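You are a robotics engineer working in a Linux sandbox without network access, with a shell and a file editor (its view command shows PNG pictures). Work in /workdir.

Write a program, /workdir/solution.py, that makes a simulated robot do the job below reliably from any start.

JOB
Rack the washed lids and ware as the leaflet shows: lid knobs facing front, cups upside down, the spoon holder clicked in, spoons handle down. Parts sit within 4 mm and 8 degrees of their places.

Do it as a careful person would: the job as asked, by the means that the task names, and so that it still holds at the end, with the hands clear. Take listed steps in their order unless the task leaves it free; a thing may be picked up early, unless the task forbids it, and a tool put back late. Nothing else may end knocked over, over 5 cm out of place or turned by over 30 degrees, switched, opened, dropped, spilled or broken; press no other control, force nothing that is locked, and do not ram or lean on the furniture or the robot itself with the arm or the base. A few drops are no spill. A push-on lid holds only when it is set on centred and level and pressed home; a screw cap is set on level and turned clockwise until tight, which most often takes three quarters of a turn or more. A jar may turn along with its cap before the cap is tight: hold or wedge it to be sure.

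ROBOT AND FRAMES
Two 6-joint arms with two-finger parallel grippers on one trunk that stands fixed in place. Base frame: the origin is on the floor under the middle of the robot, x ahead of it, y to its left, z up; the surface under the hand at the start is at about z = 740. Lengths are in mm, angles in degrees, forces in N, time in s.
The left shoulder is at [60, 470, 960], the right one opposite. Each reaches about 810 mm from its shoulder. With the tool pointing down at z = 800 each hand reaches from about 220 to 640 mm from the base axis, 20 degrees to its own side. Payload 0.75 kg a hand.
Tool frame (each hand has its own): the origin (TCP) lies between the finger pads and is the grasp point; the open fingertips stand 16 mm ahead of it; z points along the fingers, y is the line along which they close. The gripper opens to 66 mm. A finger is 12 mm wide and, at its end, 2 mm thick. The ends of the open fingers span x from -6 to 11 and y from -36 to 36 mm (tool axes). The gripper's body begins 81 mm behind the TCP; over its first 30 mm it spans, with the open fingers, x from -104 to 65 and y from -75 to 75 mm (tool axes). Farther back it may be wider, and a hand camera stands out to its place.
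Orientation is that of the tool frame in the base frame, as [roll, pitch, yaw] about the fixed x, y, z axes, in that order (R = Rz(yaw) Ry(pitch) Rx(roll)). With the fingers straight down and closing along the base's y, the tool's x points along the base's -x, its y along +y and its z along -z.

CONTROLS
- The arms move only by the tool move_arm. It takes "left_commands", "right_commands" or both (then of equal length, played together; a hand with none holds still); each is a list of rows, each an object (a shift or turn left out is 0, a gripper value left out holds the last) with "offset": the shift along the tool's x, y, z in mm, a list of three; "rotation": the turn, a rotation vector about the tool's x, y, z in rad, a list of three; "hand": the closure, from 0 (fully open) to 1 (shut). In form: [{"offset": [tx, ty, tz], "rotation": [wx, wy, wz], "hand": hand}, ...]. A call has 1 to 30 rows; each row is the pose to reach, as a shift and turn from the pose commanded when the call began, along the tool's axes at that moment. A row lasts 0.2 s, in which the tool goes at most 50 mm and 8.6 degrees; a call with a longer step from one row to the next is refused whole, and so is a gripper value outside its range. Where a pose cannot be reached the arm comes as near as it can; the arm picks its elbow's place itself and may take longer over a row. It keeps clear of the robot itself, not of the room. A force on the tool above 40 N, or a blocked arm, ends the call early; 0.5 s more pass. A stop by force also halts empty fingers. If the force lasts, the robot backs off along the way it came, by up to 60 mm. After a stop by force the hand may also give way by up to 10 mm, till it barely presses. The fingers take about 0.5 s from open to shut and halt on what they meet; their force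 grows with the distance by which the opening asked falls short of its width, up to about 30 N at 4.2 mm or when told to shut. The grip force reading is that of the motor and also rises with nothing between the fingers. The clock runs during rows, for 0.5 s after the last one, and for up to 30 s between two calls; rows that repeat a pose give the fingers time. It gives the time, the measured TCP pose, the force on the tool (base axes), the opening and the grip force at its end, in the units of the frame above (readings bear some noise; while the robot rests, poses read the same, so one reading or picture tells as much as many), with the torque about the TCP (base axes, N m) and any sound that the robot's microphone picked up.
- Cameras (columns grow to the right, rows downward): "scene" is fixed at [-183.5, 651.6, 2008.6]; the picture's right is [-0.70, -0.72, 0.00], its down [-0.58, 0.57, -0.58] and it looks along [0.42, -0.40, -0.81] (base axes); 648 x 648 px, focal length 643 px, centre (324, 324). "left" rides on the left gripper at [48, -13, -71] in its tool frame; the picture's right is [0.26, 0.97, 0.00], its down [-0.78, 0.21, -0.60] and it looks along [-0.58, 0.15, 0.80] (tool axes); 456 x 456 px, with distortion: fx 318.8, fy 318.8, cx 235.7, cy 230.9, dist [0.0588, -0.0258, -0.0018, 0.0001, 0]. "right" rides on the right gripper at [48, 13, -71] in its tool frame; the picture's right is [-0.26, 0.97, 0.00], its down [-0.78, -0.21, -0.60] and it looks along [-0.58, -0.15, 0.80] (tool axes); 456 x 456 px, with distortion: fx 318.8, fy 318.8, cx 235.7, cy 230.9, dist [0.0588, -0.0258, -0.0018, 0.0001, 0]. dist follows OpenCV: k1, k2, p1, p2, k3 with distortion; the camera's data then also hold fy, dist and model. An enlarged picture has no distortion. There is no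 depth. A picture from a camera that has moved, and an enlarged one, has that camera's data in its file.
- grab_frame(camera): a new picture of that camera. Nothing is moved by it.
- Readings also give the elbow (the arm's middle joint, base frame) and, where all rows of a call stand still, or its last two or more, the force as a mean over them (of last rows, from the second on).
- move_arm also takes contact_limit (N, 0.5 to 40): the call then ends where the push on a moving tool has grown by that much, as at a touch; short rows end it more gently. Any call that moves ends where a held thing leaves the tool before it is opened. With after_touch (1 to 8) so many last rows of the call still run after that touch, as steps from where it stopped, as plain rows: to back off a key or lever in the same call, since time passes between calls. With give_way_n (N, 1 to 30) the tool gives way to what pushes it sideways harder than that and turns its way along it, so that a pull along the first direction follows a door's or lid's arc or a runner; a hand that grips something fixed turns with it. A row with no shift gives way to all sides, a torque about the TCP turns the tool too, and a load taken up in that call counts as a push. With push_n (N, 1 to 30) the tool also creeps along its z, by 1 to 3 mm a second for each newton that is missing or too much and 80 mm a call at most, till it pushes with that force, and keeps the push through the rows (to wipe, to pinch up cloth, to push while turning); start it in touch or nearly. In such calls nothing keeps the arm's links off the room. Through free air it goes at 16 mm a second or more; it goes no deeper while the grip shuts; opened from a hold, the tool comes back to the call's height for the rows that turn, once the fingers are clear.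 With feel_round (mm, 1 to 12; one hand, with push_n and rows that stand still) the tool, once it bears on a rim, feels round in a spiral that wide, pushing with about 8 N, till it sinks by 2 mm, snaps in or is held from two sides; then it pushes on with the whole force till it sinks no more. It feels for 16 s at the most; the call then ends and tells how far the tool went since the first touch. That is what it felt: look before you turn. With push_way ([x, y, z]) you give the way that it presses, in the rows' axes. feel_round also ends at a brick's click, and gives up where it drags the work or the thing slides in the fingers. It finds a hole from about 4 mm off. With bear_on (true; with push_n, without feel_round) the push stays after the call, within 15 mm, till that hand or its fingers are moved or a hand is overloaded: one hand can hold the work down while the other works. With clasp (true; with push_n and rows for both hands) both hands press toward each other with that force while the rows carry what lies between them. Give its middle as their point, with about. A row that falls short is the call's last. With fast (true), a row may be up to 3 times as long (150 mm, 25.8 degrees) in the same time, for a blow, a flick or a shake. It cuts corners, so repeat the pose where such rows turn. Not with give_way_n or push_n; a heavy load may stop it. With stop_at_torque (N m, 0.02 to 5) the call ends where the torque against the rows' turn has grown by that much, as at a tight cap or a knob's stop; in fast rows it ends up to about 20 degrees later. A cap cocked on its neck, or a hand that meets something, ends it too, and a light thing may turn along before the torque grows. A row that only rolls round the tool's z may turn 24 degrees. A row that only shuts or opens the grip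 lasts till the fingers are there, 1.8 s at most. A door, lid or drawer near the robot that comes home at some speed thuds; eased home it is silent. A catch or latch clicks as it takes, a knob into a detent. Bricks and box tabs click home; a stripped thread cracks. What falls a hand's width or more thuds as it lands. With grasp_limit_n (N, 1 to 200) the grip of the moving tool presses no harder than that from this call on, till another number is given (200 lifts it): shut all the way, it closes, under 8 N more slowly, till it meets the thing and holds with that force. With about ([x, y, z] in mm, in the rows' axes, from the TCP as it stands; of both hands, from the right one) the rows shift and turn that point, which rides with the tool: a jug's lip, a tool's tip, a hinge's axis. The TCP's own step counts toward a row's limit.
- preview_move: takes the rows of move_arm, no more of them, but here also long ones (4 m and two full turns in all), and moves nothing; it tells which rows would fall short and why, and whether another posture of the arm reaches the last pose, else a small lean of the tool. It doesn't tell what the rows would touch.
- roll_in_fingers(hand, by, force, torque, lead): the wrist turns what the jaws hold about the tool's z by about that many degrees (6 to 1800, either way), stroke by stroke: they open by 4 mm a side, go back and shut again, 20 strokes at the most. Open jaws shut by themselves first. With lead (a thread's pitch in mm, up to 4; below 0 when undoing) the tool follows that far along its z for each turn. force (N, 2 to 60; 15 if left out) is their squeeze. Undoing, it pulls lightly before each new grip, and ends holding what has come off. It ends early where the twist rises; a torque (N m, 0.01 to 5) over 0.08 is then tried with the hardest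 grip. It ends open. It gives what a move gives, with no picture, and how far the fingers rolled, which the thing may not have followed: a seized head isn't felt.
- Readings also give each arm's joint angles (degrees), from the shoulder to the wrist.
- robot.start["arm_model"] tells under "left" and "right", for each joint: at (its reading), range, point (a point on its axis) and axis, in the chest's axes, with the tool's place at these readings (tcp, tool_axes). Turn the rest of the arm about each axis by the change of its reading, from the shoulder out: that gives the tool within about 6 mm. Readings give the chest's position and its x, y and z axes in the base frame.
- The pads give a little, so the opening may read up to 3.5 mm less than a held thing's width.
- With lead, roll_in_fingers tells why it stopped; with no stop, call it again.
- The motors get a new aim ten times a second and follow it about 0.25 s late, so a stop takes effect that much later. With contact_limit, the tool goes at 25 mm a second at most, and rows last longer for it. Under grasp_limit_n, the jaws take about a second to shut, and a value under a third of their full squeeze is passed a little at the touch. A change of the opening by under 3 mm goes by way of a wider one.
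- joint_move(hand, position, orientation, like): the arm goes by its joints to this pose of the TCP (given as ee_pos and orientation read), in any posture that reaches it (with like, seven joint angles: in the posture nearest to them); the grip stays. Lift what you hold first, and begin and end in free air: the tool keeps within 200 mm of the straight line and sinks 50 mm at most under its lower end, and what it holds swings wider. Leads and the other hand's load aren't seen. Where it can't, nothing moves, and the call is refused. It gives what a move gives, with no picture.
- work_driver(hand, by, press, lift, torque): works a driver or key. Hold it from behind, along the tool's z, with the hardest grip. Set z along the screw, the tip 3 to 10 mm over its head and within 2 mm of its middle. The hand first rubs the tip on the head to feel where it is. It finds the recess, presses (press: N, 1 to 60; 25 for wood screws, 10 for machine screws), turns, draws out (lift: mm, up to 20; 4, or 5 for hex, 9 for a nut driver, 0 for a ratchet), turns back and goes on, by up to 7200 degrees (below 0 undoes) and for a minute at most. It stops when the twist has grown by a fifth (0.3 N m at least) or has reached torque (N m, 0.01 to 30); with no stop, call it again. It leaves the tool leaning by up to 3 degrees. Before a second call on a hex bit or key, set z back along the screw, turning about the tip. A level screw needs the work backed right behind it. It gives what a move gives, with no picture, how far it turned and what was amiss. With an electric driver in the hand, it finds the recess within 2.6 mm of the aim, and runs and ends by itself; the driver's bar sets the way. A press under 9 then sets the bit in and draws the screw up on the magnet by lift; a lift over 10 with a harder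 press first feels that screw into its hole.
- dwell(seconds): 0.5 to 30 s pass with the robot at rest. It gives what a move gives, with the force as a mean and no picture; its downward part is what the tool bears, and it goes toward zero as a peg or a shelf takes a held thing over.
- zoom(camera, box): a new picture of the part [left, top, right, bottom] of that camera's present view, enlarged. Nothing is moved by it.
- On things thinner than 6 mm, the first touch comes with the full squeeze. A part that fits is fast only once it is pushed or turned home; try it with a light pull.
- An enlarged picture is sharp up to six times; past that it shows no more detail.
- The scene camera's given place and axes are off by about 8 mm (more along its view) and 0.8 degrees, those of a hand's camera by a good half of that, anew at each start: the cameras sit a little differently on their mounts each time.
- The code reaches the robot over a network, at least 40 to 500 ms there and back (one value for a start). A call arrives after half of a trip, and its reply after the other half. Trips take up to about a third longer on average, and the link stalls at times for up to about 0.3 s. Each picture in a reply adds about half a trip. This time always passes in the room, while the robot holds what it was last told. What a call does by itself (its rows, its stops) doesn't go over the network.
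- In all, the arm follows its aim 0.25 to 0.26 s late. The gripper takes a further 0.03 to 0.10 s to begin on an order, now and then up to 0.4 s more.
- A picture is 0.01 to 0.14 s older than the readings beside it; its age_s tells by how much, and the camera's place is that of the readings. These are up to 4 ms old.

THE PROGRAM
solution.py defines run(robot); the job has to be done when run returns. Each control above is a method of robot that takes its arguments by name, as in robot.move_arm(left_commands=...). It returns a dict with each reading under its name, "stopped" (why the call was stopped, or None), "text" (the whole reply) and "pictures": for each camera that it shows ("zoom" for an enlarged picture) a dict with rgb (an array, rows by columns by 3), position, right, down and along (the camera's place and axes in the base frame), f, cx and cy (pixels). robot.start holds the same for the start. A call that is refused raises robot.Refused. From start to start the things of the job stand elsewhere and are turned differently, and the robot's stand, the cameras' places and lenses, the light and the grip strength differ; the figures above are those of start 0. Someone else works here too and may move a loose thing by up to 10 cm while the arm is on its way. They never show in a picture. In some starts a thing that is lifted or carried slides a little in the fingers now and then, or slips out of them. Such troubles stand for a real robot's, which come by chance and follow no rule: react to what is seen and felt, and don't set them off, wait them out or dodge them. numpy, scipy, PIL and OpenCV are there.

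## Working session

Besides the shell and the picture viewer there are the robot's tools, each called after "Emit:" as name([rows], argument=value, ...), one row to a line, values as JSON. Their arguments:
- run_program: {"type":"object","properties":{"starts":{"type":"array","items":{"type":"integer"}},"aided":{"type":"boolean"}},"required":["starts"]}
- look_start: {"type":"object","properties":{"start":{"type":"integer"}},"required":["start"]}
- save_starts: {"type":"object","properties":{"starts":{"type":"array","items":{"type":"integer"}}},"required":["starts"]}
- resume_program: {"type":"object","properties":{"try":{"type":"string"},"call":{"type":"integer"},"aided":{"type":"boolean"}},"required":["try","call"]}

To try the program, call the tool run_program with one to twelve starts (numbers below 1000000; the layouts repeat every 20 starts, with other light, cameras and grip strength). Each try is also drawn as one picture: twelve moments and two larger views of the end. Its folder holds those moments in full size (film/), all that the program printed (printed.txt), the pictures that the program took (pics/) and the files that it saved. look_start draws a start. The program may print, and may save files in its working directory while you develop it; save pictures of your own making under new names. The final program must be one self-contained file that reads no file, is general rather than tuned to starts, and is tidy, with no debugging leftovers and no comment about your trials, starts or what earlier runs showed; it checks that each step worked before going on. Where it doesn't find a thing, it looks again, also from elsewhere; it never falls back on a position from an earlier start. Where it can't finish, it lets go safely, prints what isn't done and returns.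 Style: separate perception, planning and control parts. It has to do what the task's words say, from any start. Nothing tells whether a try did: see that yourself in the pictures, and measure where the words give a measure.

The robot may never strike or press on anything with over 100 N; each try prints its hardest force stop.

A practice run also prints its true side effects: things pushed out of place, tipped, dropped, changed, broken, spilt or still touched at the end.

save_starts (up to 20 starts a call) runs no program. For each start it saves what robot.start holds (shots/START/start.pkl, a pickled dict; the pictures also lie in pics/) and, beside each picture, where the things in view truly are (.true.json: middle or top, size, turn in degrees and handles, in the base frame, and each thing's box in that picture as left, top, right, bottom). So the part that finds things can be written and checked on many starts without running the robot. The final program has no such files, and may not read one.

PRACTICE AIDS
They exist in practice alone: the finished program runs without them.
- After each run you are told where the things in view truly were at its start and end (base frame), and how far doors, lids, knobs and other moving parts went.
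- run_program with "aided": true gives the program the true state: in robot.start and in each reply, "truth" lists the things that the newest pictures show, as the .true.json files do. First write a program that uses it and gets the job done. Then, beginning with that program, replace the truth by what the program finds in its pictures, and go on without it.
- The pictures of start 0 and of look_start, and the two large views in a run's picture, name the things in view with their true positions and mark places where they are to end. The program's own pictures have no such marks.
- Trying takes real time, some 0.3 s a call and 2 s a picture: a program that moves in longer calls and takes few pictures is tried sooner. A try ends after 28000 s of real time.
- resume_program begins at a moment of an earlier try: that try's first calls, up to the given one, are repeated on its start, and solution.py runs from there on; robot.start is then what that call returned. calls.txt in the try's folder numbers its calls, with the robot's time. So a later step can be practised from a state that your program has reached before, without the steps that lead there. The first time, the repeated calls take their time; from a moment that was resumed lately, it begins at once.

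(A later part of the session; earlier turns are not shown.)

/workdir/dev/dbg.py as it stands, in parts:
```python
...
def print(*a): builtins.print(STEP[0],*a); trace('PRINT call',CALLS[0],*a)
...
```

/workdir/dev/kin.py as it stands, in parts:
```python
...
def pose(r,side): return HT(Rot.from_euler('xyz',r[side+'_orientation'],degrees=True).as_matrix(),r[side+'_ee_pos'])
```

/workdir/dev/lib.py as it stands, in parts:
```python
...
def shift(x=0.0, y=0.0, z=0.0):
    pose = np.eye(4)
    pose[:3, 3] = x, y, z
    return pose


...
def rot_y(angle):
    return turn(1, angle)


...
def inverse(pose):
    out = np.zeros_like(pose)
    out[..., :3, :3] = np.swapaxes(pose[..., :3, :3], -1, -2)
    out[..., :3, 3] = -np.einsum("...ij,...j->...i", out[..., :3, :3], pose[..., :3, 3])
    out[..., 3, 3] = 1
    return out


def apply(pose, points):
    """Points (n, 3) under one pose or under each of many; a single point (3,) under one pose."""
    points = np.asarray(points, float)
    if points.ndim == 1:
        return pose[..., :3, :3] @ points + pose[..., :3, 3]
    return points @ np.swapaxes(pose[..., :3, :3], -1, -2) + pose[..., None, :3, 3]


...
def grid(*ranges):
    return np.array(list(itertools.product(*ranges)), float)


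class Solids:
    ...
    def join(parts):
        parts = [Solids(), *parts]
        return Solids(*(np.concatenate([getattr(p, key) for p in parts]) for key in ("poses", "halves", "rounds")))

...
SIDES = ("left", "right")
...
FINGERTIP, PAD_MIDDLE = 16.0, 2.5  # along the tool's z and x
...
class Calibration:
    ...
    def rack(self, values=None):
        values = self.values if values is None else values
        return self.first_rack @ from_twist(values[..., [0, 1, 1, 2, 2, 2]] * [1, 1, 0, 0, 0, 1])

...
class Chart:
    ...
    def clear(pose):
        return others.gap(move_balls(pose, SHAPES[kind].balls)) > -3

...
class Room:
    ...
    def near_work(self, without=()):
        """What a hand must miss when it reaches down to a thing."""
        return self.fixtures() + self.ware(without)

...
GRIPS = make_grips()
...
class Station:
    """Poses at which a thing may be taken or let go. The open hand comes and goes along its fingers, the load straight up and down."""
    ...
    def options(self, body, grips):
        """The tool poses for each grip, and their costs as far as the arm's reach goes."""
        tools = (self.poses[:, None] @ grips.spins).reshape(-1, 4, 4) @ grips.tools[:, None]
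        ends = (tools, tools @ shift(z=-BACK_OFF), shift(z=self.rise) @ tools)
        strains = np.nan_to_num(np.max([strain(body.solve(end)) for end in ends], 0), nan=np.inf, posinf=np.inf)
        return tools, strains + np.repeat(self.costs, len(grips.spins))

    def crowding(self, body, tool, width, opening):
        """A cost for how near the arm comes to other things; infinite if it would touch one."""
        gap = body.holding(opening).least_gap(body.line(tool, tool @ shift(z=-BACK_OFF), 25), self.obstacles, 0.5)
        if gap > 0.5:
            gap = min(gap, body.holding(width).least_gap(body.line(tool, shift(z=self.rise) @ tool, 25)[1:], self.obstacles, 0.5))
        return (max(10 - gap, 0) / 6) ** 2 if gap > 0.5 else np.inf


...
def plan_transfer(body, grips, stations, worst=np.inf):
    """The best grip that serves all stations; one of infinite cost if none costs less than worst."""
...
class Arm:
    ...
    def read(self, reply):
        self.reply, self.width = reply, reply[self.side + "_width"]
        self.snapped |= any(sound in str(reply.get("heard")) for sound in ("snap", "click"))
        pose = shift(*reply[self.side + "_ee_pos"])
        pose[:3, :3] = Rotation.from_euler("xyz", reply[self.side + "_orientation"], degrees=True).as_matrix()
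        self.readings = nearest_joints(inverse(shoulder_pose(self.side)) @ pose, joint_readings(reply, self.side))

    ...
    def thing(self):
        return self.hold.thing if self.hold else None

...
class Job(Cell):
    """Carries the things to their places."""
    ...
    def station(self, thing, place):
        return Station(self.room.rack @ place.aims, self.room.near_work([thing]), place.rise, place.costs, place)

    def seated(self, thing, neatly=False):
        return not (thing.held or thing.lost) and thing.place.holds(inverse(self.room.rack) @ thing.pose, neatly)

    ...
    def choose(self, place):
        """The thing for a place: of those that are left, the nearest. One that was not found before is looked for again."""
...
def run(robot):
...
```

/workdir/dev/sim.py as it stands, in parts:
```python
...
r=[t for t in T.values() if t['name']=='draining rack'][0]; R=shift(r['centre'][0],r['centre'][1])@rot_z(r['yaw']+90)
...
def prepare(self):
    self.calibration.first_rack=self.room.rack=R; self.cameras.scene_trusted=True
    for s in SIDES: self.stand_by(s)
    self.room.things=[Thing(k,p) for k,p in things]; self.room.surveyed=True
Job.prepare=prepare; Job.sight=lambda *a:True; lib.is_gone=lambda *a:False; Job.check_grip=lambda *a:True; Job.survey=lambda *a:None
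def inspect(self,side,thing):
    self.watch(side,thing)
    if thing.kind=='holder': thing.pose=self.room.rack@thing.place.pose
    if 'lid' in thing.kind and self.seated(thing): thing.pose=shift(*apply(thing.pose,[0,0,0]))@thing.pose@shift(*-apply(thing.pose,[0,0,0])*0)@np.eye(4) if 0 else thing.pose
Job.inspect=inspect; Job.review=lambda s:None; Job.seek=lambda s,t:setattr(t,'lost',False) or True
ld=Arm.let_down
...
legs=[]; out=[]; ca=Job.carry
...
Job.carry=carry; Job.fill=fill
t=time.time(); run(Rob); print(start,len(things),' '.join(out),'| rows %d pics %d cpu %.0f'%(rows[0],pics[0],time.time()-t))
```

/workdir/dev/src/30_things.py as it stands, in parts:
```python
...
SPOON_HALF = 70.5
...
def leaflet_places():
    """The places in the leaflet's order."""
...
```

```bash
cd /workdir/dev; cat > sim2.py <<'EOF'
"""Dry run with spoons that come out askew at first."""
src=open('sim.py').read()
src=src.replace("Job.inspect=inspect;","""
cnt={}
def inspect2(self,side,thing):
    inspect(self,side,thing)
    if thing.kind=='spoon' and self.seated(thing):
        cnt[thing]=cnt.get(thing,0)+1
        if cnt[thing]==1:
            foot=self.room.rack@thing.place.pose@shift(-SPOON_HALF)@rot_y(90)
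            thing.pose=foot@shift(-5)@rot_y(11.5)@rot_y(-90)@shift(SPOON_HALF)
tu=Job.touch_up
def touch_up(self,thing):
    n=cnt.get(thing,0); G.clear(); tu(self,thing); legs.append('t' if cnt.get(thing,0)>n else 'X'); legs.append(''.join(G))
G=[]
pk=Job.pick
def pick(self,side,thing,end,start=None):
    pk(self,side,thing,end,start)
    if thing.kind=='spoon':
        T=inverse(self.arms[side].hold.pose); G.append('(%s w%.0f x%.0f)'%(side[0],self.arms[side].hold.width+1,apply(T,[PAD_MIDDLE,0,FINGERTIP-5])[0]))
Job.pick=pick; Job.touch_up=touch_up
Job.inspect=inspect2;""")
exec(src)
EOF
(for i in 0 2 4 6 8 10 12 14 16 18; do timeout 250 python3 sim2.py $i; done > /tmp/s_a.txt 2>&1 &) ; for i in 1 3 5 7 9 11 13 15 17 19; do timeout 250 python3 sim2.py $i; done > /tmp/s_b.txt 2>&1; sleep 20; cat /tmp/s_a.txt /tmp/s_b.txt | cut -c1-330
```

```text
Traceback (most recent call last):
  File "/workdir/dev/sim2.py", line 23, in <module>
    exec(src)
    ~~~~^^^^^
  File "<string>", line 70, in <module>
  File "/workdir/dev/lib.py", line 2271, in run
    job.work_through(places)
    ~~~~~~~~~~~~~~~~^^^^^^^^
  File "/workdir/dev/lib.py", line 2257, in work_through
    self.fill(place)
    ~~~~~~~~~^^^^^^^
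  File "<string>", line 66, in fill
  File "/workdir/dev/lib.py", line 2232, in fill
    self.move_on(thing)
    ~~~~~~~~~~~~^^^^^^^
  File "/workdir/dev/lib.py", line 2196, in move_on
    self.set_down(side, goal, end)
    ~~~~~~~~~~~~~^^^^^^^^^^^^^^^^^
  File "/workdir/dev/lib.py", line 2128, in set_down
    self.check_grip(side, self.watch_again(side, hold.thing), free=False)
    ~~~~~~~~~~~~~~~^^^^^^^^^^^^^^^^^^^^^^^^^^^^^^^^^^^^^^^^^^^^^^^^^^^^^^
TypeError: <lambda>() got an unexpected keyword argument 'free'
Traceback (most recent call last):
  File "/workdir/dev/sim2.py", line 23, in <module>
    exec(src)
    ~~~~^^^^^
  File "<string>", line 70, in <module>
  File "/workdir/dev/lib.py", line 2271, in run
    job.work_through(places)
    ~~~~~~~~~~~~~~~~^^^^^^^^
  File "/workdir/dev/lib.py", line 2257, in work_through
    self.fill(place)
    ~~~~~~~~~^^^^^^^
  File "<string>", line 66, in fill
  File "/workdir/dev/lib.py", line 2232, in fill
    self.move_on(thing)
    ~~~~~~~~~~~~^^^^^^^
  File "/workdir/dev/lib.py", line 2196, in move_on
    self.set_down(side, goal, end)
    ~~~~~~~~~~~~~^^^^^^^^^^^^^^^^^
  File "/workdir/dev/lib.py", line 2128, in set_down
    self.check_grip(side, self.watch_again(side, hold.thing), free=False)
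    ~~~~~~~~~~~~~~~^^^^^^^^^^^^^^^^^^^^^^^^^^^^^^^^^^^^^^^^^^^^^^^^^^^^^^
TypeError: <lambda>() got an unexpected keyword argument 'free'
Traceback (most recent call last):
  File "/workdir/dev/sim2.py", line 23, in <module>
    exec(src)
    ~~~~^^^^^
  File "<string>", line 70, in <module>
  File "/workdir/dev/lib.py", line 2271, in run
    job.work_through(places)
    ~~~~~~~~~~~~~~~~^^^^^^^^
  File "/workdir/dev/lib.py", line 2257, in work_through
    self.fill(place)
    ~~~~~~~~~^^^^^^^
  File "<string>", line 66, in fill
  File "/workdir/dev/lib.py", line 2232, in fill
    self.move_on(thing)
    ~~~~~~~~~~~~^^^^^^^
  File "/workdir/dev/lib.py", line 2196, in move_on
    self.set_down(side, goal, end)
    ~~~~~~~~~~~~~^^^^^^^^^^^^^^^^^
  File "/workdir/dev/lib.py", line 2128, in set_down
    self.check_grip(side, self.watch_again(side, hold.thing), free=False)
    ~~~~~~~~~~~~~~~^^^^^^^^^^^^^^^^^^^^^^^^^^^^^^^^^^^^^^^^^^^^^^^^^^^^^^
TypeError: <lambda>() got an unexpected keyword argument 'free'
Traceback (most recent call last):
  File "/workdir/dev/sim2.py", line 23, in <module>
    exec(src)
    ~~~~^^^^^
  File "<string>", line 70, in <module>
  File "/workdir/dev/lib.py", line 2271, in run
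    job.work_through(places)
    ~~~~~~~~~~~~~~~~^^^^^^^^
  File "/workdir/dev/lib.py", line 2257, in work_through
    self.fill(place)
    ~~~~~~~~~^^^^^^^
  File "<string>", line 66, in fill
  File "/workdir/dev/lib.py", line 2232, in fill
    self.move_on(thing)
    ~~~~~~~~~~~~^^^^^^^
  File "/workdir/dev/lib.py", line 2196, in move_on
    self.set_down(side, goal, end)
    ~~~~~~~~~~~~~^^^^^^^^^^^^^^^^^
  File "/workdir/dev/lib.py", line 2128, in set_down
    self.check_grip(side, self.watch_again(side, hold.thing), free=False)
    ~~~~~~~~~~~~~~~^^^^^^^^^^^^^^^^^^^^^^^^^^^^^^^^^^^^^^^^^^^^^^^^^^^^^^
TypeError: <lambda>() got an unexpected keyword argument 'free'
Traceback (most recent call last):
  File "/workdir/dev/sim2.py", line 23, in <module>
    exec(src)
    ~~~~^^^^^
  File "<string>", line 70, in <module>
  File "/workdir/dev/lib.py", line 2271, in run
    job.work_through(places)
    ~~~~~~~~~~~~~~~~^^^^^^^^
  File "/workdir/dev/lib.py", line 2257, in work_through
    self.fill(place)
    ~~~~~~~~~^^^^^^^
  File "<string>", line 66, in fill
  File "/workdir/dev/lib.py", line 2232, in fill
    self.move_on(thing)
    ~~~~~~~~~~~~^^^^^^^
  File "/workdir/dev/lib.py", line 2196, in move_on
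    self.set_down(side, goal, end)
    ~~~~~~~~~~~~~^^^^^^^^^^^^^^^^^
  File "/workdir/dev/lib.py", line 2128, in set_down
    self.check_grip(side, self.watch_again(side, hold.thing), free=False)
    ~~~~~~~~~~~~~~~^^^^^^^^^^^^^^^^^^^^^^^^^^^^^^^^^^^^^^^^^^^^^^^^^^^^^^
TypeError: <lambda>() got an unexpected keyword argument 'free'
Traceback (most recent call last):
  File "/workdir/dev/sim2.py", line 23, in <module>
    exec(src)
    ~~~~^^^^^
  File "<string>", line 70, in <module>
  File "/workdir/dev/lib.py", line 2271, in run
    job.work_through(places)
    ~~~~~~~~~~~~~~~~^^^^^^^^
  File "/workdir/dev/lib.py", line 2257, in work_through
    self.fill(place)
    ~~~~~~~~~^^^^^^^
  File "<string>", line 66, in fill
  File "/workdir/dev/lib.py", line 2232, in fill
    self.move_on(thing)
    ~~~~~~~~~~~~^^^^^^^
  File "/workdir/dev/lib.py", line 2196, in move_on
    self.set_down(side, goal, end)
    ~~~~~~~~~~~~~^^^^^^^^^^^^^^^^^
  File "/workdir/dev/lib.py", line 2128, in set_down
    self.check_grip(side, self.watch_again(side, hold.thing), free=False)
    ~~~~~~~~~~~~~~~^^^^^^^^^^^^^^^^^^^^^^^^^^^^^^^^^^^^^^^^^^^^^^^^^^^^^^
TypeError: <lambda>() got an unexpected keyword argument 'free'
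Traceback (most recent call last):
  File "/workdir/dev/sim2.py", line 23, in <module>
    exec(src)
    ~~~~^^^^^
  File "<string>", line 70, in <module>
  File "/workdir/dev/lib.py", line 2271, in run
    job.work_through(places)
    ~~~~~~~~~~~~~~~~^^^^^^^^
  File "/workdir/dev/lib.py", line 2257, in work_through
    self.fill(place)
    ~~~~~~~~~^^^^^^^
  File "<string>", line 66, in fill
  File "/workdir/dev/lib.py", line 2232, in fill
    self.move_on(thing)
    ~~~~~~~~~~~~^^^^^^^
  File "/workdir/dev/lib.py", line 2196, in move_on
    self.set_down(side, goal, end)
    ~~~~~~~~~~~~~^^^^^^^^^^^^^^^^^
  File "/workdir/dev/lib.py", line 2128, in set_down
    self.check_grip(side, self.watch_again(side, hold.thing), free=False)
    ~~~~~~~~~~~~~~~^^^^^^^^^^^^^^^^^^^^^^^^^^^^^^^^^^^^^^^^^^^^^^^^^^^^^^
TypeError: <lambda>() got an unexpected keyword argument 'free'
Traceback (most recent call last):
  File "/workdir/dev/sim2.py", line 23, in <module>
    exec(src)
    ~~~~^^^^^
  File "<string>", line 70, in <module>
  File "/workdir/dev/lib.py", line 2271, in run
    job.work_through(places)
    ~~~~~~~~~~~~~~~~^^^^^^^^
  File "/workdir/dev/lib.py", line 2257, in work_through
    self.fill(place)
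    ~~~~~~~~~^^^^^^^
  File "<string>", line 66, in fill
  File "/workdir/dev/lib.py", line 2232, in fill
    self.move_on(thing)
    ~~~~~~~~~~~~^^^^^^^
  File "/workdir/dev/lib.py", line 2196, in move_on
    self.set_down(side, goal, end)
    ~~~~~~~~~~~~~^^^^^^^^^^^^^^^^^
  File "/workdir/dev/lib.py", line 2128, in set_down
    self.check_grip(side, self.watch_again(side, hold.thing), free=False)
    ~~~~~~~~~~~~~~~^^^^^^^^^^^^^^^^^^^^^^^^^^^^^^^^^^^^^^^^^^^^^^^^^^^^^^
TypeError: <lambda>() got an unexpected keyword argument 'free'
Traceback (most recent call last):
  File "/workdir/dev/sim2.py", line 23, in <module>
    exec(src)
    ~~~~^^^^^
  File "<string>", line 70, in <module>
  File "/workdir/dev/lib.py", line 2271, in run
    job.work_through(places)
    ~~~~~~~~~~~~~~~~^^^^^^^^
  File "/workdir/dev/lib.py", line 2257, in work_through
    self.fill(place)
    ~~~~~~~~~^^^^^^^
  File "<string>", line 66, in fill
  File "/workdir/dev/lib.py", line 2232, in fill
    self.move_on(thing)
    ~~~~~~~~~~~~^^^^^^^
  File "/workdir/dev/lib.py", line 2196, in move_on
    self.set_down(side, goal, end)
    ~~~~~~~~~~~~~^^^^^^^^^^^^^^^^^
  File "/workdir/dev/lib.py", line 2128, in set_down
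    self.check_grip(side, self.watch_again(side, hold.thing), free=False)
    ~~~~~~~~~~~~~~~^^^^^^^^^^^^^^^^^^^^^^^^^^^^^^^^^^^^^^^^^^^^^^^^^^^^^^
TypeError: <lambda>() got an unexpected keyword argument 'free'
Traceback (most recent call last):
  File "/workdir/dev/sim2.py", line 23, in <module>
    exec(src)
    ~~~~^^^^^
  File "<string>", line 70, in <module>
  File "/workdir/dev/lib.py", line 2271, in run
    job.work_through(places)
    ~~~~~~~~~~~~~~~~^^^^^^^^
  File "/workdir/dev/lib.py", line 2257, in work_through
    self.fill(place)
    ~~~~~~~~~^^^^^^^
  File "<string>", line 66, in fill
  File "/workdir/dev/lib.py", line 2232, in fill
    self.move_on(thing)
    ~~~~~~~~~~~~^^^^^^^
  File "/workdir/dev/lib.py", line 2196, in move_on
    self.set_down(side, goal, end)
    ~~~~~~~~~~~~~^^^^^^^^^^^^^^^^^
  File "/workdir/dev/lib.py", line 2128, in set_down
    self.check_grip(side, self.watch_again(side, hold.thing), free=False)
    ~~~~~~~~~~~~~~~^^^^^^^^^^^^^^^^^^^^^^^^^^^^^^^^^^^^^^^^^^^^^^^^^^^^^^
TypeError: <lambda>() got an unexpected keyword argument 'free'
Traceback (most recent call last):
  File "/workdir/dev/sim2.py", line 23, in <module>
    exec(src)
    ~~~~^^^^^
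  File "<string>", line 70, in <module>
  File "/workdir/dev/lib.py", line 2271, in run
    job.work_through(places)
    ~~~~~~~~~~~~~~~~^^^^^^^^
  File "/workdir/dev/lib.py", line 2257, in work_through
    self.fill(place)
    ~~~~~~~~~^^^^^^^
  File "<string>", line 66, in fill
  File "/workdir/dev/lib.py", line 2232, in fill
    self.move_on(thing)
    ~~~~~~~~~~~~^^^^^^^
  File "/workdir/dev/lib.py", line 2196, in move_on
    self.set_down(side, goal, end)
    ~~~~~~~~~~~~~^^^^^^^^^^^^^^^^^
  File "/workdir/dev/lib.py", line 2128, in set_down
    self.check_grip(side, self.watch_again(side, hold.thing), free=False)
    ~~~~~~~~~~~~~~~^^^^^^^^^^^^^^^^^^^^^^^^^^^^^^^^^^^^^^^^^^^^^^^^^^^^^^
TypeError: <lambda>() got an unexpected keyword argument 'free'
Traceback (most recent call last):
  File "/workdir/dev/sim2.py", line 23, in <module>
    exec(src)
    ~~~~^^^^^
  File "<string>", line 70, in <module>
  File "/workdir/dev/lib.py", line 2271, in run
    job.work_through(places)
    ~~~~~~~~~~~~~~~~^^^^^^^^
  File "/workdir/dev/lib.py", line 2257, in work_through
    self.fill(place)
    ~~~~~~~~~^^^^^^^
  File "<string>", line 66, in fill
  File "/workdir/dev/lib.py", line 2232, in fill
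    self.move_on(thing)
    ~~~~~~~~~~~~^^^^^^^
  File "/workdir/dev/lib.py", line 2196, in move_on
    self.set_down(side, goal, end)
    ~~~~~~~~~~~~~^^^^^^^^^^^^^^^^^
  File "/workdir/dev/lib.py", line 2128, in set_down
    self.check_grip(side, self.watch_again(side, hold.thing), free=False)
    ~~~~~~~~~~~~~~~^^^^^^^^^^^^^^^^^^^^^^^^^^^^^^^^^^^^^^^^^^^^^^^^^^^^^^
TypeError: <lambda>() got an unexpected keyword argument 'free'
Traceback (most recent call last):
  File "/workdir/dev/sim2.py", line 23, in <module>
    exec(src)
    ~~~~^^^^^
  File "<string>", line 70, in <module>
  File "/workdir/dev/lib.py", line 2271, in run
    job.work_through(places)
    ~~~~~~~~~~~~~~~~^^^^^^^^
  File "/workdir/dev/lib.py", line 2257, in work_through
    self.fill(place)
    ~~~~~~~~~^^^^^^^
  File "<string>", line 66, in fill
  File "/workdir/dev/lib.py", line 2232, in fill
    self.move_on(thing)
    ~~~~~~~~~~~~^^^^^^^
  File "/workdir/dev/lib.py", line 2196, in move_on
    self.set_down(side, goal, end)
    ~~~~~~~~~~~~~^^^^^^^^^^^^^^^^^
  File "/workdir/dev/lib.py", line 2128, in set_down
    self.check_grip(side, self.watch_again(side, hold.thing), free=False)
    ~~~~~~~~~~~~~~~^^^^^^^^^^^^^^^^^^^^^^^^^^^^^^^^^^^^^^^^^^^^^^^^^^^^^^
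TypeError: <lambda>() got an unexpected keyword argument 'free'
Traceback (most recent call last):
  File "/workdir/dev/sim2.py", line 23, in <module>
    exec(src)
    ~~~~^^^^^
  File "<string>", line 70, in <module>
  File "/workdir/dev/lib.py", line 2271, in run
    job.work_through(places)
    ~~~~~~~~~~~~~~~~^^^^^^^^
  File "/workdir/dev/lib.py", line 2257, in work_through
    self.fill(place)
    ~~~~~~~~~^^^^^^^
  File "<string>", line 66, in fill
  File "/workdir/dev/lib.py", line 2232, in fill
    self.move_on(thing)
    ~~~~~~~~~~~~^^^^^^^
  File "/workdir/dev/lib.py", line 2196, in move_on
    self.set_down(side, goal, end)
    ~~~~~~~~~~~~~^^^^^^^^^^^^^^^^^
  File "/workdir/dev/lib.py", line 2128, in set_down
    self.check_grip(side, self.watch_again(side, hold.thing), free=False)
    ~~~~~~~~~~~~~~~^^^^^^^^^^^^^^^^^^^^^^^^^^^^^^^^^^^^^^^^^^^^^^^^^^^^^^
TypeError: <lambda>() got an unexpected keyword argument 'free'
Traceback (most recent call last):
  File "/workdir/dev/sim2.py", line 23, in <module>
    exec(src)
    ~~~~^^^^^
  File "<string>", line 70, in <module>
  File "/workdir/dev/lib.py", line 2271, in run
    job.work_through(places)
    ~~~~~~~~~~~~~~~~^^^^^^^^
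  File "/workdir/dev/lib.py", line 2257, in work_through
    self.fill(place)
    ~~~~~~~~~^^^^^^^
  File "<string>", line 66, in fill
  File "/workdir/dev/lib.py", line 2232, in fill
    self.move_on(thing)
    ~~~~~~~~~~~~^^^^^^^
  File "/workdir/dev/lib.py", line 2196, in move_on
    self.set_down(side, goal, end)
    ~~~~~~~~~~~~~^^^^^^^^^^^^^^^^^
  File "/workdir/dev/lib.py", line 2128, in set_down
    self.check_grip(side, self.watch_again(side, hold.thing), free=False)
    ~~~~~~~~~~~~~~~^^^^^^^^^^^^^^^^^^^^^^^^^^^^^^^^^^^^^^^^^^^^^^^^^^^^^^
TypeError: <lambda>() got an unexpected keyword argument 'free'
Traceback (most recent call last):
  File "/workdir/dev/sim2.py", line 23, in <module>
    exec(src)
    ~~~~^^^^^
  File "<string>", line 70, in <module>
  File "/workdir/dev/lib.py", line 2271, in run
    job.work_through(places)
    ~~~~~~~~~~~~~~~~^^^^^^^^
  File "/workdir/dev/lib.py", line 2257, in work_through
    self.fill(place)
    ~~~~~~~~~^^^^^^^
  File "<string>", line 66, in fill
  File "/workdir/dev/lib.py", line 2232, in fill
    self.move_on(thing)
    ~~~~~~~~~~~~^^^^^^^
  File "/workdir/dev/lib.py", line 2196, in move_on
    self.set_down(side, goal, end)
    ~~~~~~~~~~~~~^^^^^^^^^^^^^^^^^
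  File "/workdir/dev/lib.py", line 2128, in set_down
    self.check_grip(side, self.watch_again(side, hold.thing), free=False)
    ~~~~~~~~~~~~~~~^^^^^^^^^^^^^^^^^^^^^^^^^^^^^^^^^^^^^^^^^^^^^^^^^^^^^^
TypeError: <lambda>() got an unexpected keyword argument 'free'
Traceback (most recent call last):
  File "/workdir/dev/sim2.py", line 23, in <module>
    exec(src)
    ~~~~^^^^^
  File "<string>", line 70, in <module>
  File "/workdir/dev/lib.py", line 2271, in run
    job.work_through(places)
    ~~~~~~~~~~~~~~~~^^^^^^^^
  File "/workdir/dev/lib.py", line 2257, in work_through
    self.fill(place)
    ~~~~~~~~~^^^^^^^
  File "<string>", line 66, in fill
  File "/workdir/dev/lib.py", line 2232, in fill
    self.move_on(thing)
    ~~~~~~~~~~~~^^^^^^^
  File "/workdir/dev/lib.py", line 2196, in move_on
    self.set_down(side, goal, end)
    ~~~~~~~~~~~~~^^^^^^^^^^^^^^^^^
  File "/workdir/dev/lib.py", line 2128, in set_down
    self.check_grip(side, self.watch_again(side, hold.thing), free=False)
    ~~~~~~~~~~~~~~~^^^^^^^^^^^^^^^^^^^^^^^^^^^^^^^^^^^^^^^^^^^^^^^^^^^^^^
TypeError: <lambda>() got an unexpected keyword argument 'free'
Traceback (most recent call last):
  File "/workdir/dev/sim2.py", line 23, in <module>
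    exec(src)
    ~~~~^^^^^
  File "<string>", line 70, in <module>
  File "/workdir/dev/lib.py", line 2271, in run
    job.work_through(places)
    ~~~~~~~~~~~~~~~~^^^^^^^^
  File "/workdir/dev/lib.py", line 2257, in work_through
    self.fill(place)
    ~~~~~~~~~^^^^^^^
  File "<string>", line 66, in fill
  File "/workdir/dev/lib.py", line 2232, in fill
    self.move_on(thing)
    ~~~~~~~~~~~~^^^^^^^
  File "/workdir/dev/lib.py", line 2196, in move_on
    self.set_down(side, goal, end)
    ~~~~~~~~~~~~~^^^^^^^^^^^^^^^^^
  File "/workdir/dev/lib.py", line 2128, in set_down
    self.check_grip(side, self.watch_again(side, hold.thing), free=False)
    ~~~~~~~~~~~~~~~^^^^^^^^^^^^^^^^^^^^^^^^^^^^^^^^^^^^^^^^^^^^^^^^^^^^^^
TypeError: <lambda>() got an unexpected keyword argument 'free'
Traceback (most recent call last):
  File "/workdir/dev/sim2.py", line 23, in <module>
    exec(src)
    ~~~~^^^^^
  File "<string>", line 70, in <module>
  File "/workdir/dev/lib.py", line 2271, in run
    job.work_through(places)
    ~~~~~~~~~~~~~~~~^^^^^^^^
  File "/workdir/dev/lib.py", line 2257, in work_through
    self.fill(place)
    ~~~~~~~~~^^^^^^^
  File "<string>", line 66, in fill
  File "/workdir/dev/lib.py", line 2232, in fill
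    self.move_on(thing)
    ~~~~~~~~~~~~^^^^^^^
  File "/workdir/dev/lib.py", line 2196, in move_on
    self.set_down(side, goal, end)
    ~~~~~~~~~~~~~^^^^^^^^^^^^^^^^^
  File "/workdir/dev/lib.py", line 2128, in set_down
    self.check_grip(side, self.watch_again(side, hold.thing), free=False)
    ~~~~~~~~~~~~~~~^^^^^^^^^^^^^^^^^^^^^^^^^^^^^^^^^^^^^^^^^^^^^^^^^^^^^^
TypeError: <lambda>() got an unexpected keyword argument 'free'
Traceback (most recent call last):
  File "/workdir/dev/sim2.py", line 23, in <module>
    exec(src)
    ~~~~^^^^^
  File "<string>", line 70, in <module>
  File "/workdir/dev/lib.py", line 2271, in run
    job.work_through(places)
    ~~~~~~~~~~~~~~~~^^^^^^^^
  File "/workdir/dev/lib.py", line 2257, in work_through
    self.fill(place)
    ~~~~~~~~~^^^^^^^
  File "<string>", line 66, in fill
  File "/workdir/dev/lib.py", line 2232, in fill
    self.move_on(thing)
    ~~~~~~~~~~~~^^^^^^^
  File "/workdir/dev/lib.py", line 2196, in move_on
    self.set_down(side, goal, end)
    ~~~~~~~~~~~~~^^^^^^^^^^^^^^^^^
  File "/workdir/dev/lib.py", line 2128, in set_down
    self.check_grip(side, self.watch_again(side, hold.thing), free=False)
    ~~~~~~~~~~~~~~~^^^^^^^^^^^^^^^^^^^^^^^^^^^^^^^^^^^^^^^^^^^^^^^^^^^^^^
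TypeError: <lambda>() got an unexpected keyword argument 'free'
```

```bash
cd /workdir/dev; sed -i 's/Job.check_grip=lambda \*a:True/Job.check_grip=lambda *a,**k:True/' sim.py; timeout 250 python3 sim2.py 2 2>&1 | tail -4 | cut -c1-400
```

```text
All the ware is in the rack.
2 14 pl:R^L la:L me:L sm:L ho:R sp:RXXXX sp:RXXXX sp:Rt(r w8 x16) sp:Rt(r w8 x4) tu:L.R tu:L.R tu:L bo:R bo:R | rows 4198 pics 220 cpu 29
```

```bash
cd /workdir/dev; (for i in 0 4 6 8 10 12 14 16 18; do timeout 250 python3 sim2.py $i 2>&1 | tail -1; done > /tmp/s_a.txt &) ; for i in 1 3 5 7 9 11 13 15 17 19; do timeout 250 python3 sim2.py $i 2>&1 | tail -1; done > /tmp/s_b.txt; sleep 10; cat /tmp/s_a.txt /tmp/s_b.txt | cut -c1-230
```

```text
0 14 pl:R la:L me:L sm:L ho:R sp:RXXXX sp:Rt(r w8 x16) sp:Rt(r w8 x10) sp:Rt(r w8 x4) tu:L tu:L tu:L bo:R bo:R | rows 3799 pics 203 cpu 26
4 14 pl:R la:L me:L sm:L 28(2s) ho:R sp:RXXXX sp:Rt(r w8 x10) sp:Rt(r w8 x10) sp:Rt(r w8 x4) tu:L.R tu:L.R tu:L bo:R bo:R | rows 4254 pics 228 cpu 33
6 14 pl:R la:L me:L sm:L ho:R sp:RXXXX sp:Rt(r w8 x10) sp:Rt(r w8 x10) sp:Rt(r w8 x4) tu:L tu:L tu:L bo:R bo:R | rows 3791 pics 199 cpu 24
8 14 pl:R la:L me:L sm:L 28(2s) ho:R sp:RXXXX sp:Rt(r w8 x16) sp:Rt(r w8 x10) sp:Rt(r w8 x4) tu:L.R tu:L.R tu:L bo:R bo:R | rows 4447 pics 227 cpu 24
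10 14 pl:R la:L me:L sm:L ho:R sp:RXXXX sp:Rt(r w8 x16) sp:Rt(r w8 x10) sp:Rt(r w8 x4) tu:L tu:L.R tu:L bo:R bo:R | rows 4227 pics 215 cpu 22
12 14 pl:R la:L me:L sm:L ho:R sp:RXXXX sp:Rt(r w8 x10) sp:Rt(r w8 x10) sp:Rt(r w8 x4) tu:L tu:L.R tu:L bo:R bo:R | rows 4162 pics 213 cpu 24
14 14 pl:R la:L me:L sm:L ho:R sp:Rt(r w6 x52) sp:Rt(r w8 x16) sp:Rt(r w8 x10) sp:Rt(r w8 x4) tu:L.R tu:L.R tu:L bo:R bo:R | rows 4367 pics 231 cpu 32
16 14 pl:R la:L me:L sm:L ho:R sp:Rt(r w26 x51) sp:Rt(r w8 x16) sp:Rt(r w8 x10) sp:Rt(r w8 x4) tu:L.R tu:L.R tu:L.R bo:R bo:R | rows 4609 pics 247 cpu 26
18 14 pl:R la:L me:L sm:L 28(2s) ho:R sp:Rt(r w6 x52) sp:Rt(r w8 x16) sp:Rt(r w8 x4) sp:Rt(r w8 x4) tu:L.R tu:L.R tu:L.R bo:R bo:R | rows 4464 pics 248 cpu 24
1 14 pl:R la:L me:L sm:L 28(2s) ho:R sp:RXXXX sp:Rt(r w8 x10) sp:Rt(r w8 x10) sp:Rt(r w8 x4) tu:L.R tu:L.R tu:L bo:R bo:R | rows 4308 pics 234 cpu 29
3 14 pl:R la:L me:L sm:L ho:R sp:Rt(r w26 x51) sp:Rt(r w8 x16) sp:Rt(r w8 x10) sp:Rt(r w8 x4) tu:L.R tu:L.R tu:L.R bo:R bo:R | rows 4795 pics 243 cpu 28
5 14 pl:R la:L me:L sm:L ho:R sp:RXXXX sp:Rt(r w8 x10) sp:Rt(r w8 x10) sp:Rt(r w8 x4) tu:L.R tu:L.R tu:L bo:R bo:R | rows 4297 pics 222 cpu 27
7 14 pl:R la:L me:L sm:L ho:R sp:RXXXX sp:Rt(r w8 x16) sp:Rt(r w8 x10) sp:Rt(r w8 x4) tu:L.R tu:L.R tu:L bo:R bo:R | rows 4434 pics 223 cpu 28
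9 14 pl:R^L la:L me:L sm:L 28(3s) ho:R sp:RXXXX sp:RXXXX sp:Rt(r w8 x16) sp:Rt(r w8 x4) tu:L tu:L.R tu:L bo:R bo:R | rows 4176 pics 212 cpu 23
11 14 pl:R la:L me:L sm:L ho:R sp:RXXXX sp:Rt(r w8 x10) sp:Rt(r w8 x10) sp:Rt(r w8 x4) tu:L.R tu:L.R tu:L.R bo:R bo:R | rows 4889 pics 232 cpu 26
13 14 pl:R la:L me:L sm:L ho:R sp:Rt(r w26 x51) sp:Rt(r w8 x16) sp:Rt(r w8 x10) sp:Rt(r w8 x4) tu:L.R tu:L.R tu:L.R bo:R bo:R | rows 4506 pics 236 cpu 23
15 14 pl:R la:L me:R sm:L ho:R sp:Rt(r w26 x51) sp:Rt(r w8 x16) sp:Rt(r w8 x4) sp:Rt(r w8 x10) tu:L.R tu:L.R tu:L.R bo:R bo:R | rows 4865 pics 253 cpu 23
17 14 pl:R la:L me:L sm:L ho:R sp:RXXXX sp:Rt(r w8 x16) sp:Rt(r w8 x10) sp:Rt(r w8 x4) tu:L tu:L tu:L bo:R bo:R | rows 3986 pics 202 cpu 27
19 14 pl:R la:L me:L sm:L ho:R sp:Rt(r w26 x51) sp:Rt(r w8 x16) sp:Rt(r w8 x10) sp:Rt(r w8 x4) tu:L.R tu:L.R tu:L.R bo:R bo:R | rows 4445 pics 251 cpu 20
```

```bash
cd /workdir/dev; cat > sim3.py <<'EOF'
"""Which aims and grips serve tube 1 and 2."""
src=open('sim.py').read()
src=src[:src.index("t=time.time(); run(Rob)")]
exec(src)
job=Job(Rob); job.prepare(); places=leaflet_places()
for pl in places[:5]:
    t=job.choose(pl); t.pose=job.room.rack@pl.pose
    if 'lid' in pl.kind:
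        a={'l':10,'m':12,'s':15}[pl.kind[0]]; c=apply(t.pose,[0,0,0]); t.pose=shift(*c)@job.room.rack[:4,:4]@shift(*-apply(np.eye(4),[0,0,0]))@np.eye(4) if 0 else t.pose
out=[]
aside, turned = grid([0, 3], [0, -6, 6, -20, 20, -40, 40, -65, 65, 90]).T
for pl in places[5:7]:
    t=job.choose(pl); body=job.arms['right'].body; ob=job.room.near_work([t])
    st=job.station(t,pl); tr=plan_transfer(body,GRIPS['spoon'],[Station(t.pose,ob),st])
    k=np.argmin([abs(GRIPS['spoon'].tools-inverse(t.pose)@tr.tools[0]).sum((1,2))][0]); g=GRIPS['spoon'].tools[k]
    goal=tr.tools[1]@inverse(g); i=abs(st.poses-goal).sum((1,2)).argmin()
    s='%s: aside %d turned %d w%.0f x%.0f tilt %.0f cost %.1f'%(pl.name,aside[i],turned[i],tr.width,apply(g,[PAD_MIDDLE,0,FINGERTIP-5])[0],math.degrees(math.asin(abs(g[0,2]))),tr.cost)
    foot=job.room.rack@pl.pose@shift(-SPOON_HALF)@rot_y(90); ask=foot@shift(-5)@rot_y(11.5)@rot_y(-90)@shift(SPOON_HALF)
    for nm,P in (('goal0',st.poses[0]),('ask',ask)):
        S1=Station(P,ob,7.0); _,c=S1.options(body,GRIPS['spoon']); r=[]
        for side in SIDES:
            b=job.arms[side].body; tools,c=S1.options(b,GRIPS['spoon']); ok=np.where(c[:,0]<np.inf)[0]
            fr=[j for j in ok if S1.crowding(b,tools[j,0],GRIPS['spoon'].widths[j],GRIPS['spoon'].openings[j])<np.inf]
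            r.append('%s %d/%d'%(side[0],len(fr),len(ok)))
        s+=' | %s %s'%(nm,' '.join(r))
    out.append(s); t.pose=goal
print(start,R[:2,3].round(),' || '.join(out))
EOF
(for i in 0 2 4 6 8 10 12 14 16 18; do timeout 250 python3 sim3.py $i 2>&1 | tail -1; done > /tmp/s_a.txt &) ; for i in 1 3 5 7 9 11 13 15 17 19; do timeout 250 python3 sim3.py $i 2>&1 | tail -1; done > /tmp/s_b.txt; sleep 3; cat /tmp/s_a.txt /tmp/s_b.txt | cut -c1-230
```

```text
0 [464.  62.] tube 1: aside 0 turned 6 w26 x51 tilt 20 cost 2.1 | goal0 l 4/33 r 0/2 | ask l 2/28 r 0/0 || tube 2: aside 0 turned 0 w8 x16 tilt 10 cost 0.1 | goal0 l 0/1 r 23/35 | ask l 0/0 r 22/28
2 [521.  45.] tube 1: aside 3 turned 6 w26 x51 tilt 20 cost 3.0 | goal0 l 0/0 r 0/0 | ask l 0/0 r 0/0 || tube 2: aside 0 turned 6 w8 x10 tilt 20 cost 0.5 | goal0 l 0/0 r 7/11 | ask l 0/0 r 0/0
4 [491.   8.] tube 1: aside 0 turned 6 w26 x51 tilt 20 cost 2.1 | goal0 l 0/0 r 4/33 | ask l 0/0 r 2/28 || tube 2: aside 0 turned 0 w8 x16 tilt 10 cost 0.0 | goal0 l 0/0 r 29/44 | ask l 0/0 r 25/36
6 [445.  40.] tube 1: aside 0 turned 6 w26 x51 tilt 20 cost 2.1 | goal0 l 4/32 r 7/36 | ask l 2/27 r 2/30 || tube 2: aside 0 turned 0 w8 x16 tilt 10 cost 0.0 | goal0 l 0/0 r 33/48 | ask l 0/0 r 27/46
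8 [524.   0.] tube 1: aside 0 turned 6 w26 x51 tilt 20 cost 2.1 | goal0 l 0/0 r 2/21 | ask l 0/0 r 0/14 || tube 2: aside 0 turned 0 w8 x16 tilt 10 cost 0.0 | goal0 l 0/0 r 23/36 | ask l 0/0 r 22/28
10 [471.  50.] tube 1: aside 0 turned 6 w26 x51 tilt 20 cost 2.1 | goal0 l 2/19 r 2/12 | ask l 0/14 r 0/1 || tube 2: aside 0 turned 0 w8 x16 tilt 10 cost 0.0 | goal0 l 0/0 r 23/38 | ask l 0/0 r 23/31
12 [466.  37.] tube 1: aside 0 turned 6 w26 x51 tilt 20 cost 2.1 | goal0 l 2/14 r 4/30 | ask l 0/3 r 1/26 || tube 2: aside 0 turned 0 w8 x16 tilt 10 cost 0.0 | goal0 l 0/0 r 31/46 | ask l 0/0 r 25/36
14 [453. -45.] tube 1: aside 0 turned 6 w26 x51 tilt 20 cost 2.1 | goal0 l 0/0 r 12/50 | ask l 0/0 r 11/46 || tube 2: aside 0 turned 0 w8 x16 tilt 10 cost 0.0 | goal0 l 0/0 r 35/52 | ask l 0/0 r 29/50
16 [510. -48.] tube 1: aside 0 turned 6 w26 x51 tilt 20 cost 2.1 | goal0 l 0/0 r 8/46 | ask l 0/0 r 4/36 || tube 2: aside 0 turned 0 w8 x16 tilt 10 cost 0.0 | goal0 l 0/0 r 31/48 | ask l 0/0 r 25/44
18 [ 457. -138.] tube 1: aside 0 turned 6 w26 x51 tilt 20 cost 2.0 | goal0 l 0/0 r 16/54 | ask l 0/0 r 15/50 || tube 2: aside 0 turned 0 w8 x16 tilt 10 cost 0.0 | goal0 l 0/0 r 35/52 | ask l 0/0 r 29/50
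1 [512.  -3.] tube 1: aside 0 turned 6 w26 x51 tilt 20 cost 2.1 | goal0 l 0/0 r 4/30 | ask l 0/0 r 0/26 || tube 2: aside 0 turned 0 w8 x16 tilt 10 cost 0.0 | goal0 l 0/0 r 29/44 | ask l 0/0 r 25/36
3 [520. -50.] tube 1: aside 0 turned 6 w26 x51 tilt 20 cost 2.1 | goal0 l 0/0 r 6/44 | ask l 0/0 r 4/36 || tube 2: aside 0 turned 0 w8 x16 tilt 10 cost 0.0 | goal0 l 0/0 r 29/44 | ask l 0/0 r 25/44
5 [512.  -3.] tube 1: aside 0 turned 6 w26 x51 tilt 20 cost 2.1 | goal0 l 0/0 r 4/29 | ask l 0/0 r 0/26 || tube 2: aside 0 turned 0 w8 x16 tilt 10 cost 0.0 | goal0 l 0/0 r 29/44 | ask l 0/0 r 25/36
7 [528.  20.] tube 1: aside 0 turned 6 w26 x51 tilt 20 cost 2.3 | goal0 l 0/0 r 0/0 | ask l 0/0 r 0/0 || tube 2: aside 0 turned 6 w8 x16 tilt 10 cost 0.2 | goal0 l 0/0 r 17/23 | ask l 0/0 r 16/20
9 [520.  52.] tube 1: aside 0 turned 20 w8 x16 tilt 20 cost 3.9 | goal0 l 0/0 r 0/0 | ask l 0/0 r 0/0 || tube 2: aside 0 turned 6 w8 x16 tilt 20 cost 0.5 | goal0 l 0/0 r 2/2 | ask l 0/0 r 0/0
11 [521. -32.] tube 1: aside 0 turned 6 w26 x51 tilt 20 cost 2.1 | goal0 l 0/0 r 5/37 | ask l 0/0 r 2/28 || tube 2: aside 0 turned 0 w8 x16 tilt 10 cost 0.0 | goal0 l 0/0 r 29/44 | ask l 0/0 r 25/36
13 [514. -98.] tube 1: aside 0 turned 6 w26 x51 tilt 20 cost 2.0 | goal0 l 0/0 r 10/48 | ask l 0/0 r 9/44 || tube 2: aside 0 turned 0 w8 x16 tilt 10 cost 0.0 | goal0 l 0/0 r 33/50 | ask l 0/0 r 25/44
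15 [ 509. -199.] tube 1: aside 0 turned 6 w26 x51 tilt 20 cost 2.2 | goal0 l 0/0 r 11/47 | ask l 0/0 r 11/46 || tube 2: aside 0 turned 0 w8 x16 tilt 10 cost 0.1 | goal0 l 0/0 r 29/45 | ask l 0/0 r 24/45
17 [474.  57.] tube 1: aside 0 turned 6 w26 x51 tilt 20 cost 2.1 | goal0 l 4/29 r 0/2 | ask l 0/25 r 0/0 || tube 2: aside 0 turned 0 w8 x16 tilt 20 cost 0.1 | goal0 l 0/0 r 23/33 | ask l 0/0 r 22/28
19 [ 519. -104.] tube 1: aside 0 turned 6 w26 x51 tilt 20 cost 2.0 | goal0 l 0/0 r 10/48 | ask l 0/0 r 9/44 || tube 2: aside 0 turned 0 w8 x16 tilt 10 cost 0.0 | goal0 l 0/0 r 33/50 | ask l 0/0 r 25/44
```

```bash
cd /workdir/dev; python3 ev.py 029 2>&1 | cut -c1-260 | head -40
```

```text
100  -6  10  12  15 |h 48.0 2 |12.3  2.3 0.7 t 79 y 10 |12.4  1.3 -0.3 t 77 y  2 |11.6  0.3 -0.3 t 77 y -3 |11.8  1.3 -0.3 t 77 y -0 |1.3/0 1.1/0 2.9/0 2.0/0 1.4/0
101  -6  10  12  15 |h 47.0 2 |12.6  0.1 -0.3 t 77 y -0 |11.7  2.1 0.7 t 81 y 16 |10.8  1.0 0.7 t 81 y -0 | 9.9  1.0 0.7 t 84 y  2 |1.0/0 0.9/0 3.4/0 2.1/0 2.6/0
102  -6  10  12  15 |h 48.0 1 |10.3  7.6 0.7 t 83 y 42 |11.3  5.6 1.7 t 83 y 18 |11.2  4.6 1.7 t 85 y 17 |12.0  4.6 2.7 t 83 y 13 |2.8/0 3.2/0 2.2/0 1.9/0 1.5/0
103  -1  10  12  15 |h 48.0 1 |10.8  0.0 0.7 t 79 y -6 |10.5  1.0 0.7 t 78 y  7 |10.1 -1.0 -0.3 t 78 y -6 | 9.8 -1.0 -0.3 t 78 y -5 |0.9/0 2.1/0 2.5/0 2.2/0 2.8/0
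104  -6  10  12  15 |h 47.0 0 | 9.4  3.7 0.7 t 86 y  3 |11.5  3.7 -0.3 t 78 y  8 | 9.7  2.7 0.7 t 84 y -8 |10.8  2.7 -0.3 t 79 y -1 |2.1/0 1.7/0 1.2/0 2.4/0 3.0/0
105  -6  10  12  15 |h 47.0 0 | 9.1 -1.9 0.7 t 83 y-34 |10.3  2.0 -0.3 t 79 y -0 |10.3  1.0 -0.3 t 78 y  2 | 9.4  1.0 0.7 t 81 y  1 |1.0/0 1.0/0 2.0/0 3.0/0 2.3/0
106  -6  10  12  15 |h 48.0 2 |12.4 -1.2 1.7 t 78 y-21 |11.6  0.8 1.7 t 83 y-19 |12.8  0.8 0.7 t 77 y -8 |13.0  0.8 -0.3 t 77 y -9 |1.6/0 3.2/0 2.4/0 2.8/0 1.6/0
107  -6  10  12  15 |h 48.0 1 |12.6  3.2 -0.3 t 78 y  2 |10.0  4.2 1.7 t 85 y 35 |10.4  4.2 1.7 t 83 y 29 |11.8  3.2 1.7 t 77 y  7 |2.8/0 1.0/0 2.7/0 1.7/0 1.2/0
108  -2  10  12  15 |h 47.0 0 | 7.9 -2.3 0.7 t 87 y-45 |10.2  1.6 -0.3 t 78 y  5 |10.4  1.5 -0.3 t 78 y  4 | 8.5  0.6 0.7 t 86 y -1 |2.5/0 3.1/0 1.1/0 4.6/0 2.0/0
109  -6  10  12  15 |h 47.0 0 |11.1 -0.4 -0.3 t 78 y-15 |10.7  2.6 -0.3 t 79 y -5 |10.4  2.6 0.7 t 84 y -6 |10.1  1.6 0.7 t 83 y-15 |3.9/0 1.6/0 2.0/0 1.9/0 4.8/0
110  -4  10  12  15 |h 47.0 0 | 8.1 -1.8 0.7 t 84 y-30 |10.5  1.0 -0.3 t 78 y -1 | 8.8  2.1 0.7 t 85 y  0 | 9.0  1.0 0.7 t 83 y  1 |3.2/0 1.8/0 1.6/0 2.0/0 2.2/0
111  -6  10  12  15 |h 47.0 2 |10.6  3.4 0.7 t 85 y  5 |13.1  1.4 -0.3 t 77 y  1 |11.6  0.4 0.7 t 82 y  3 |13.1  0.4 -0.3 t 77 y  0 |1.6/0 2.9/0 3.6/0 2.3/0 2.4/0
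```

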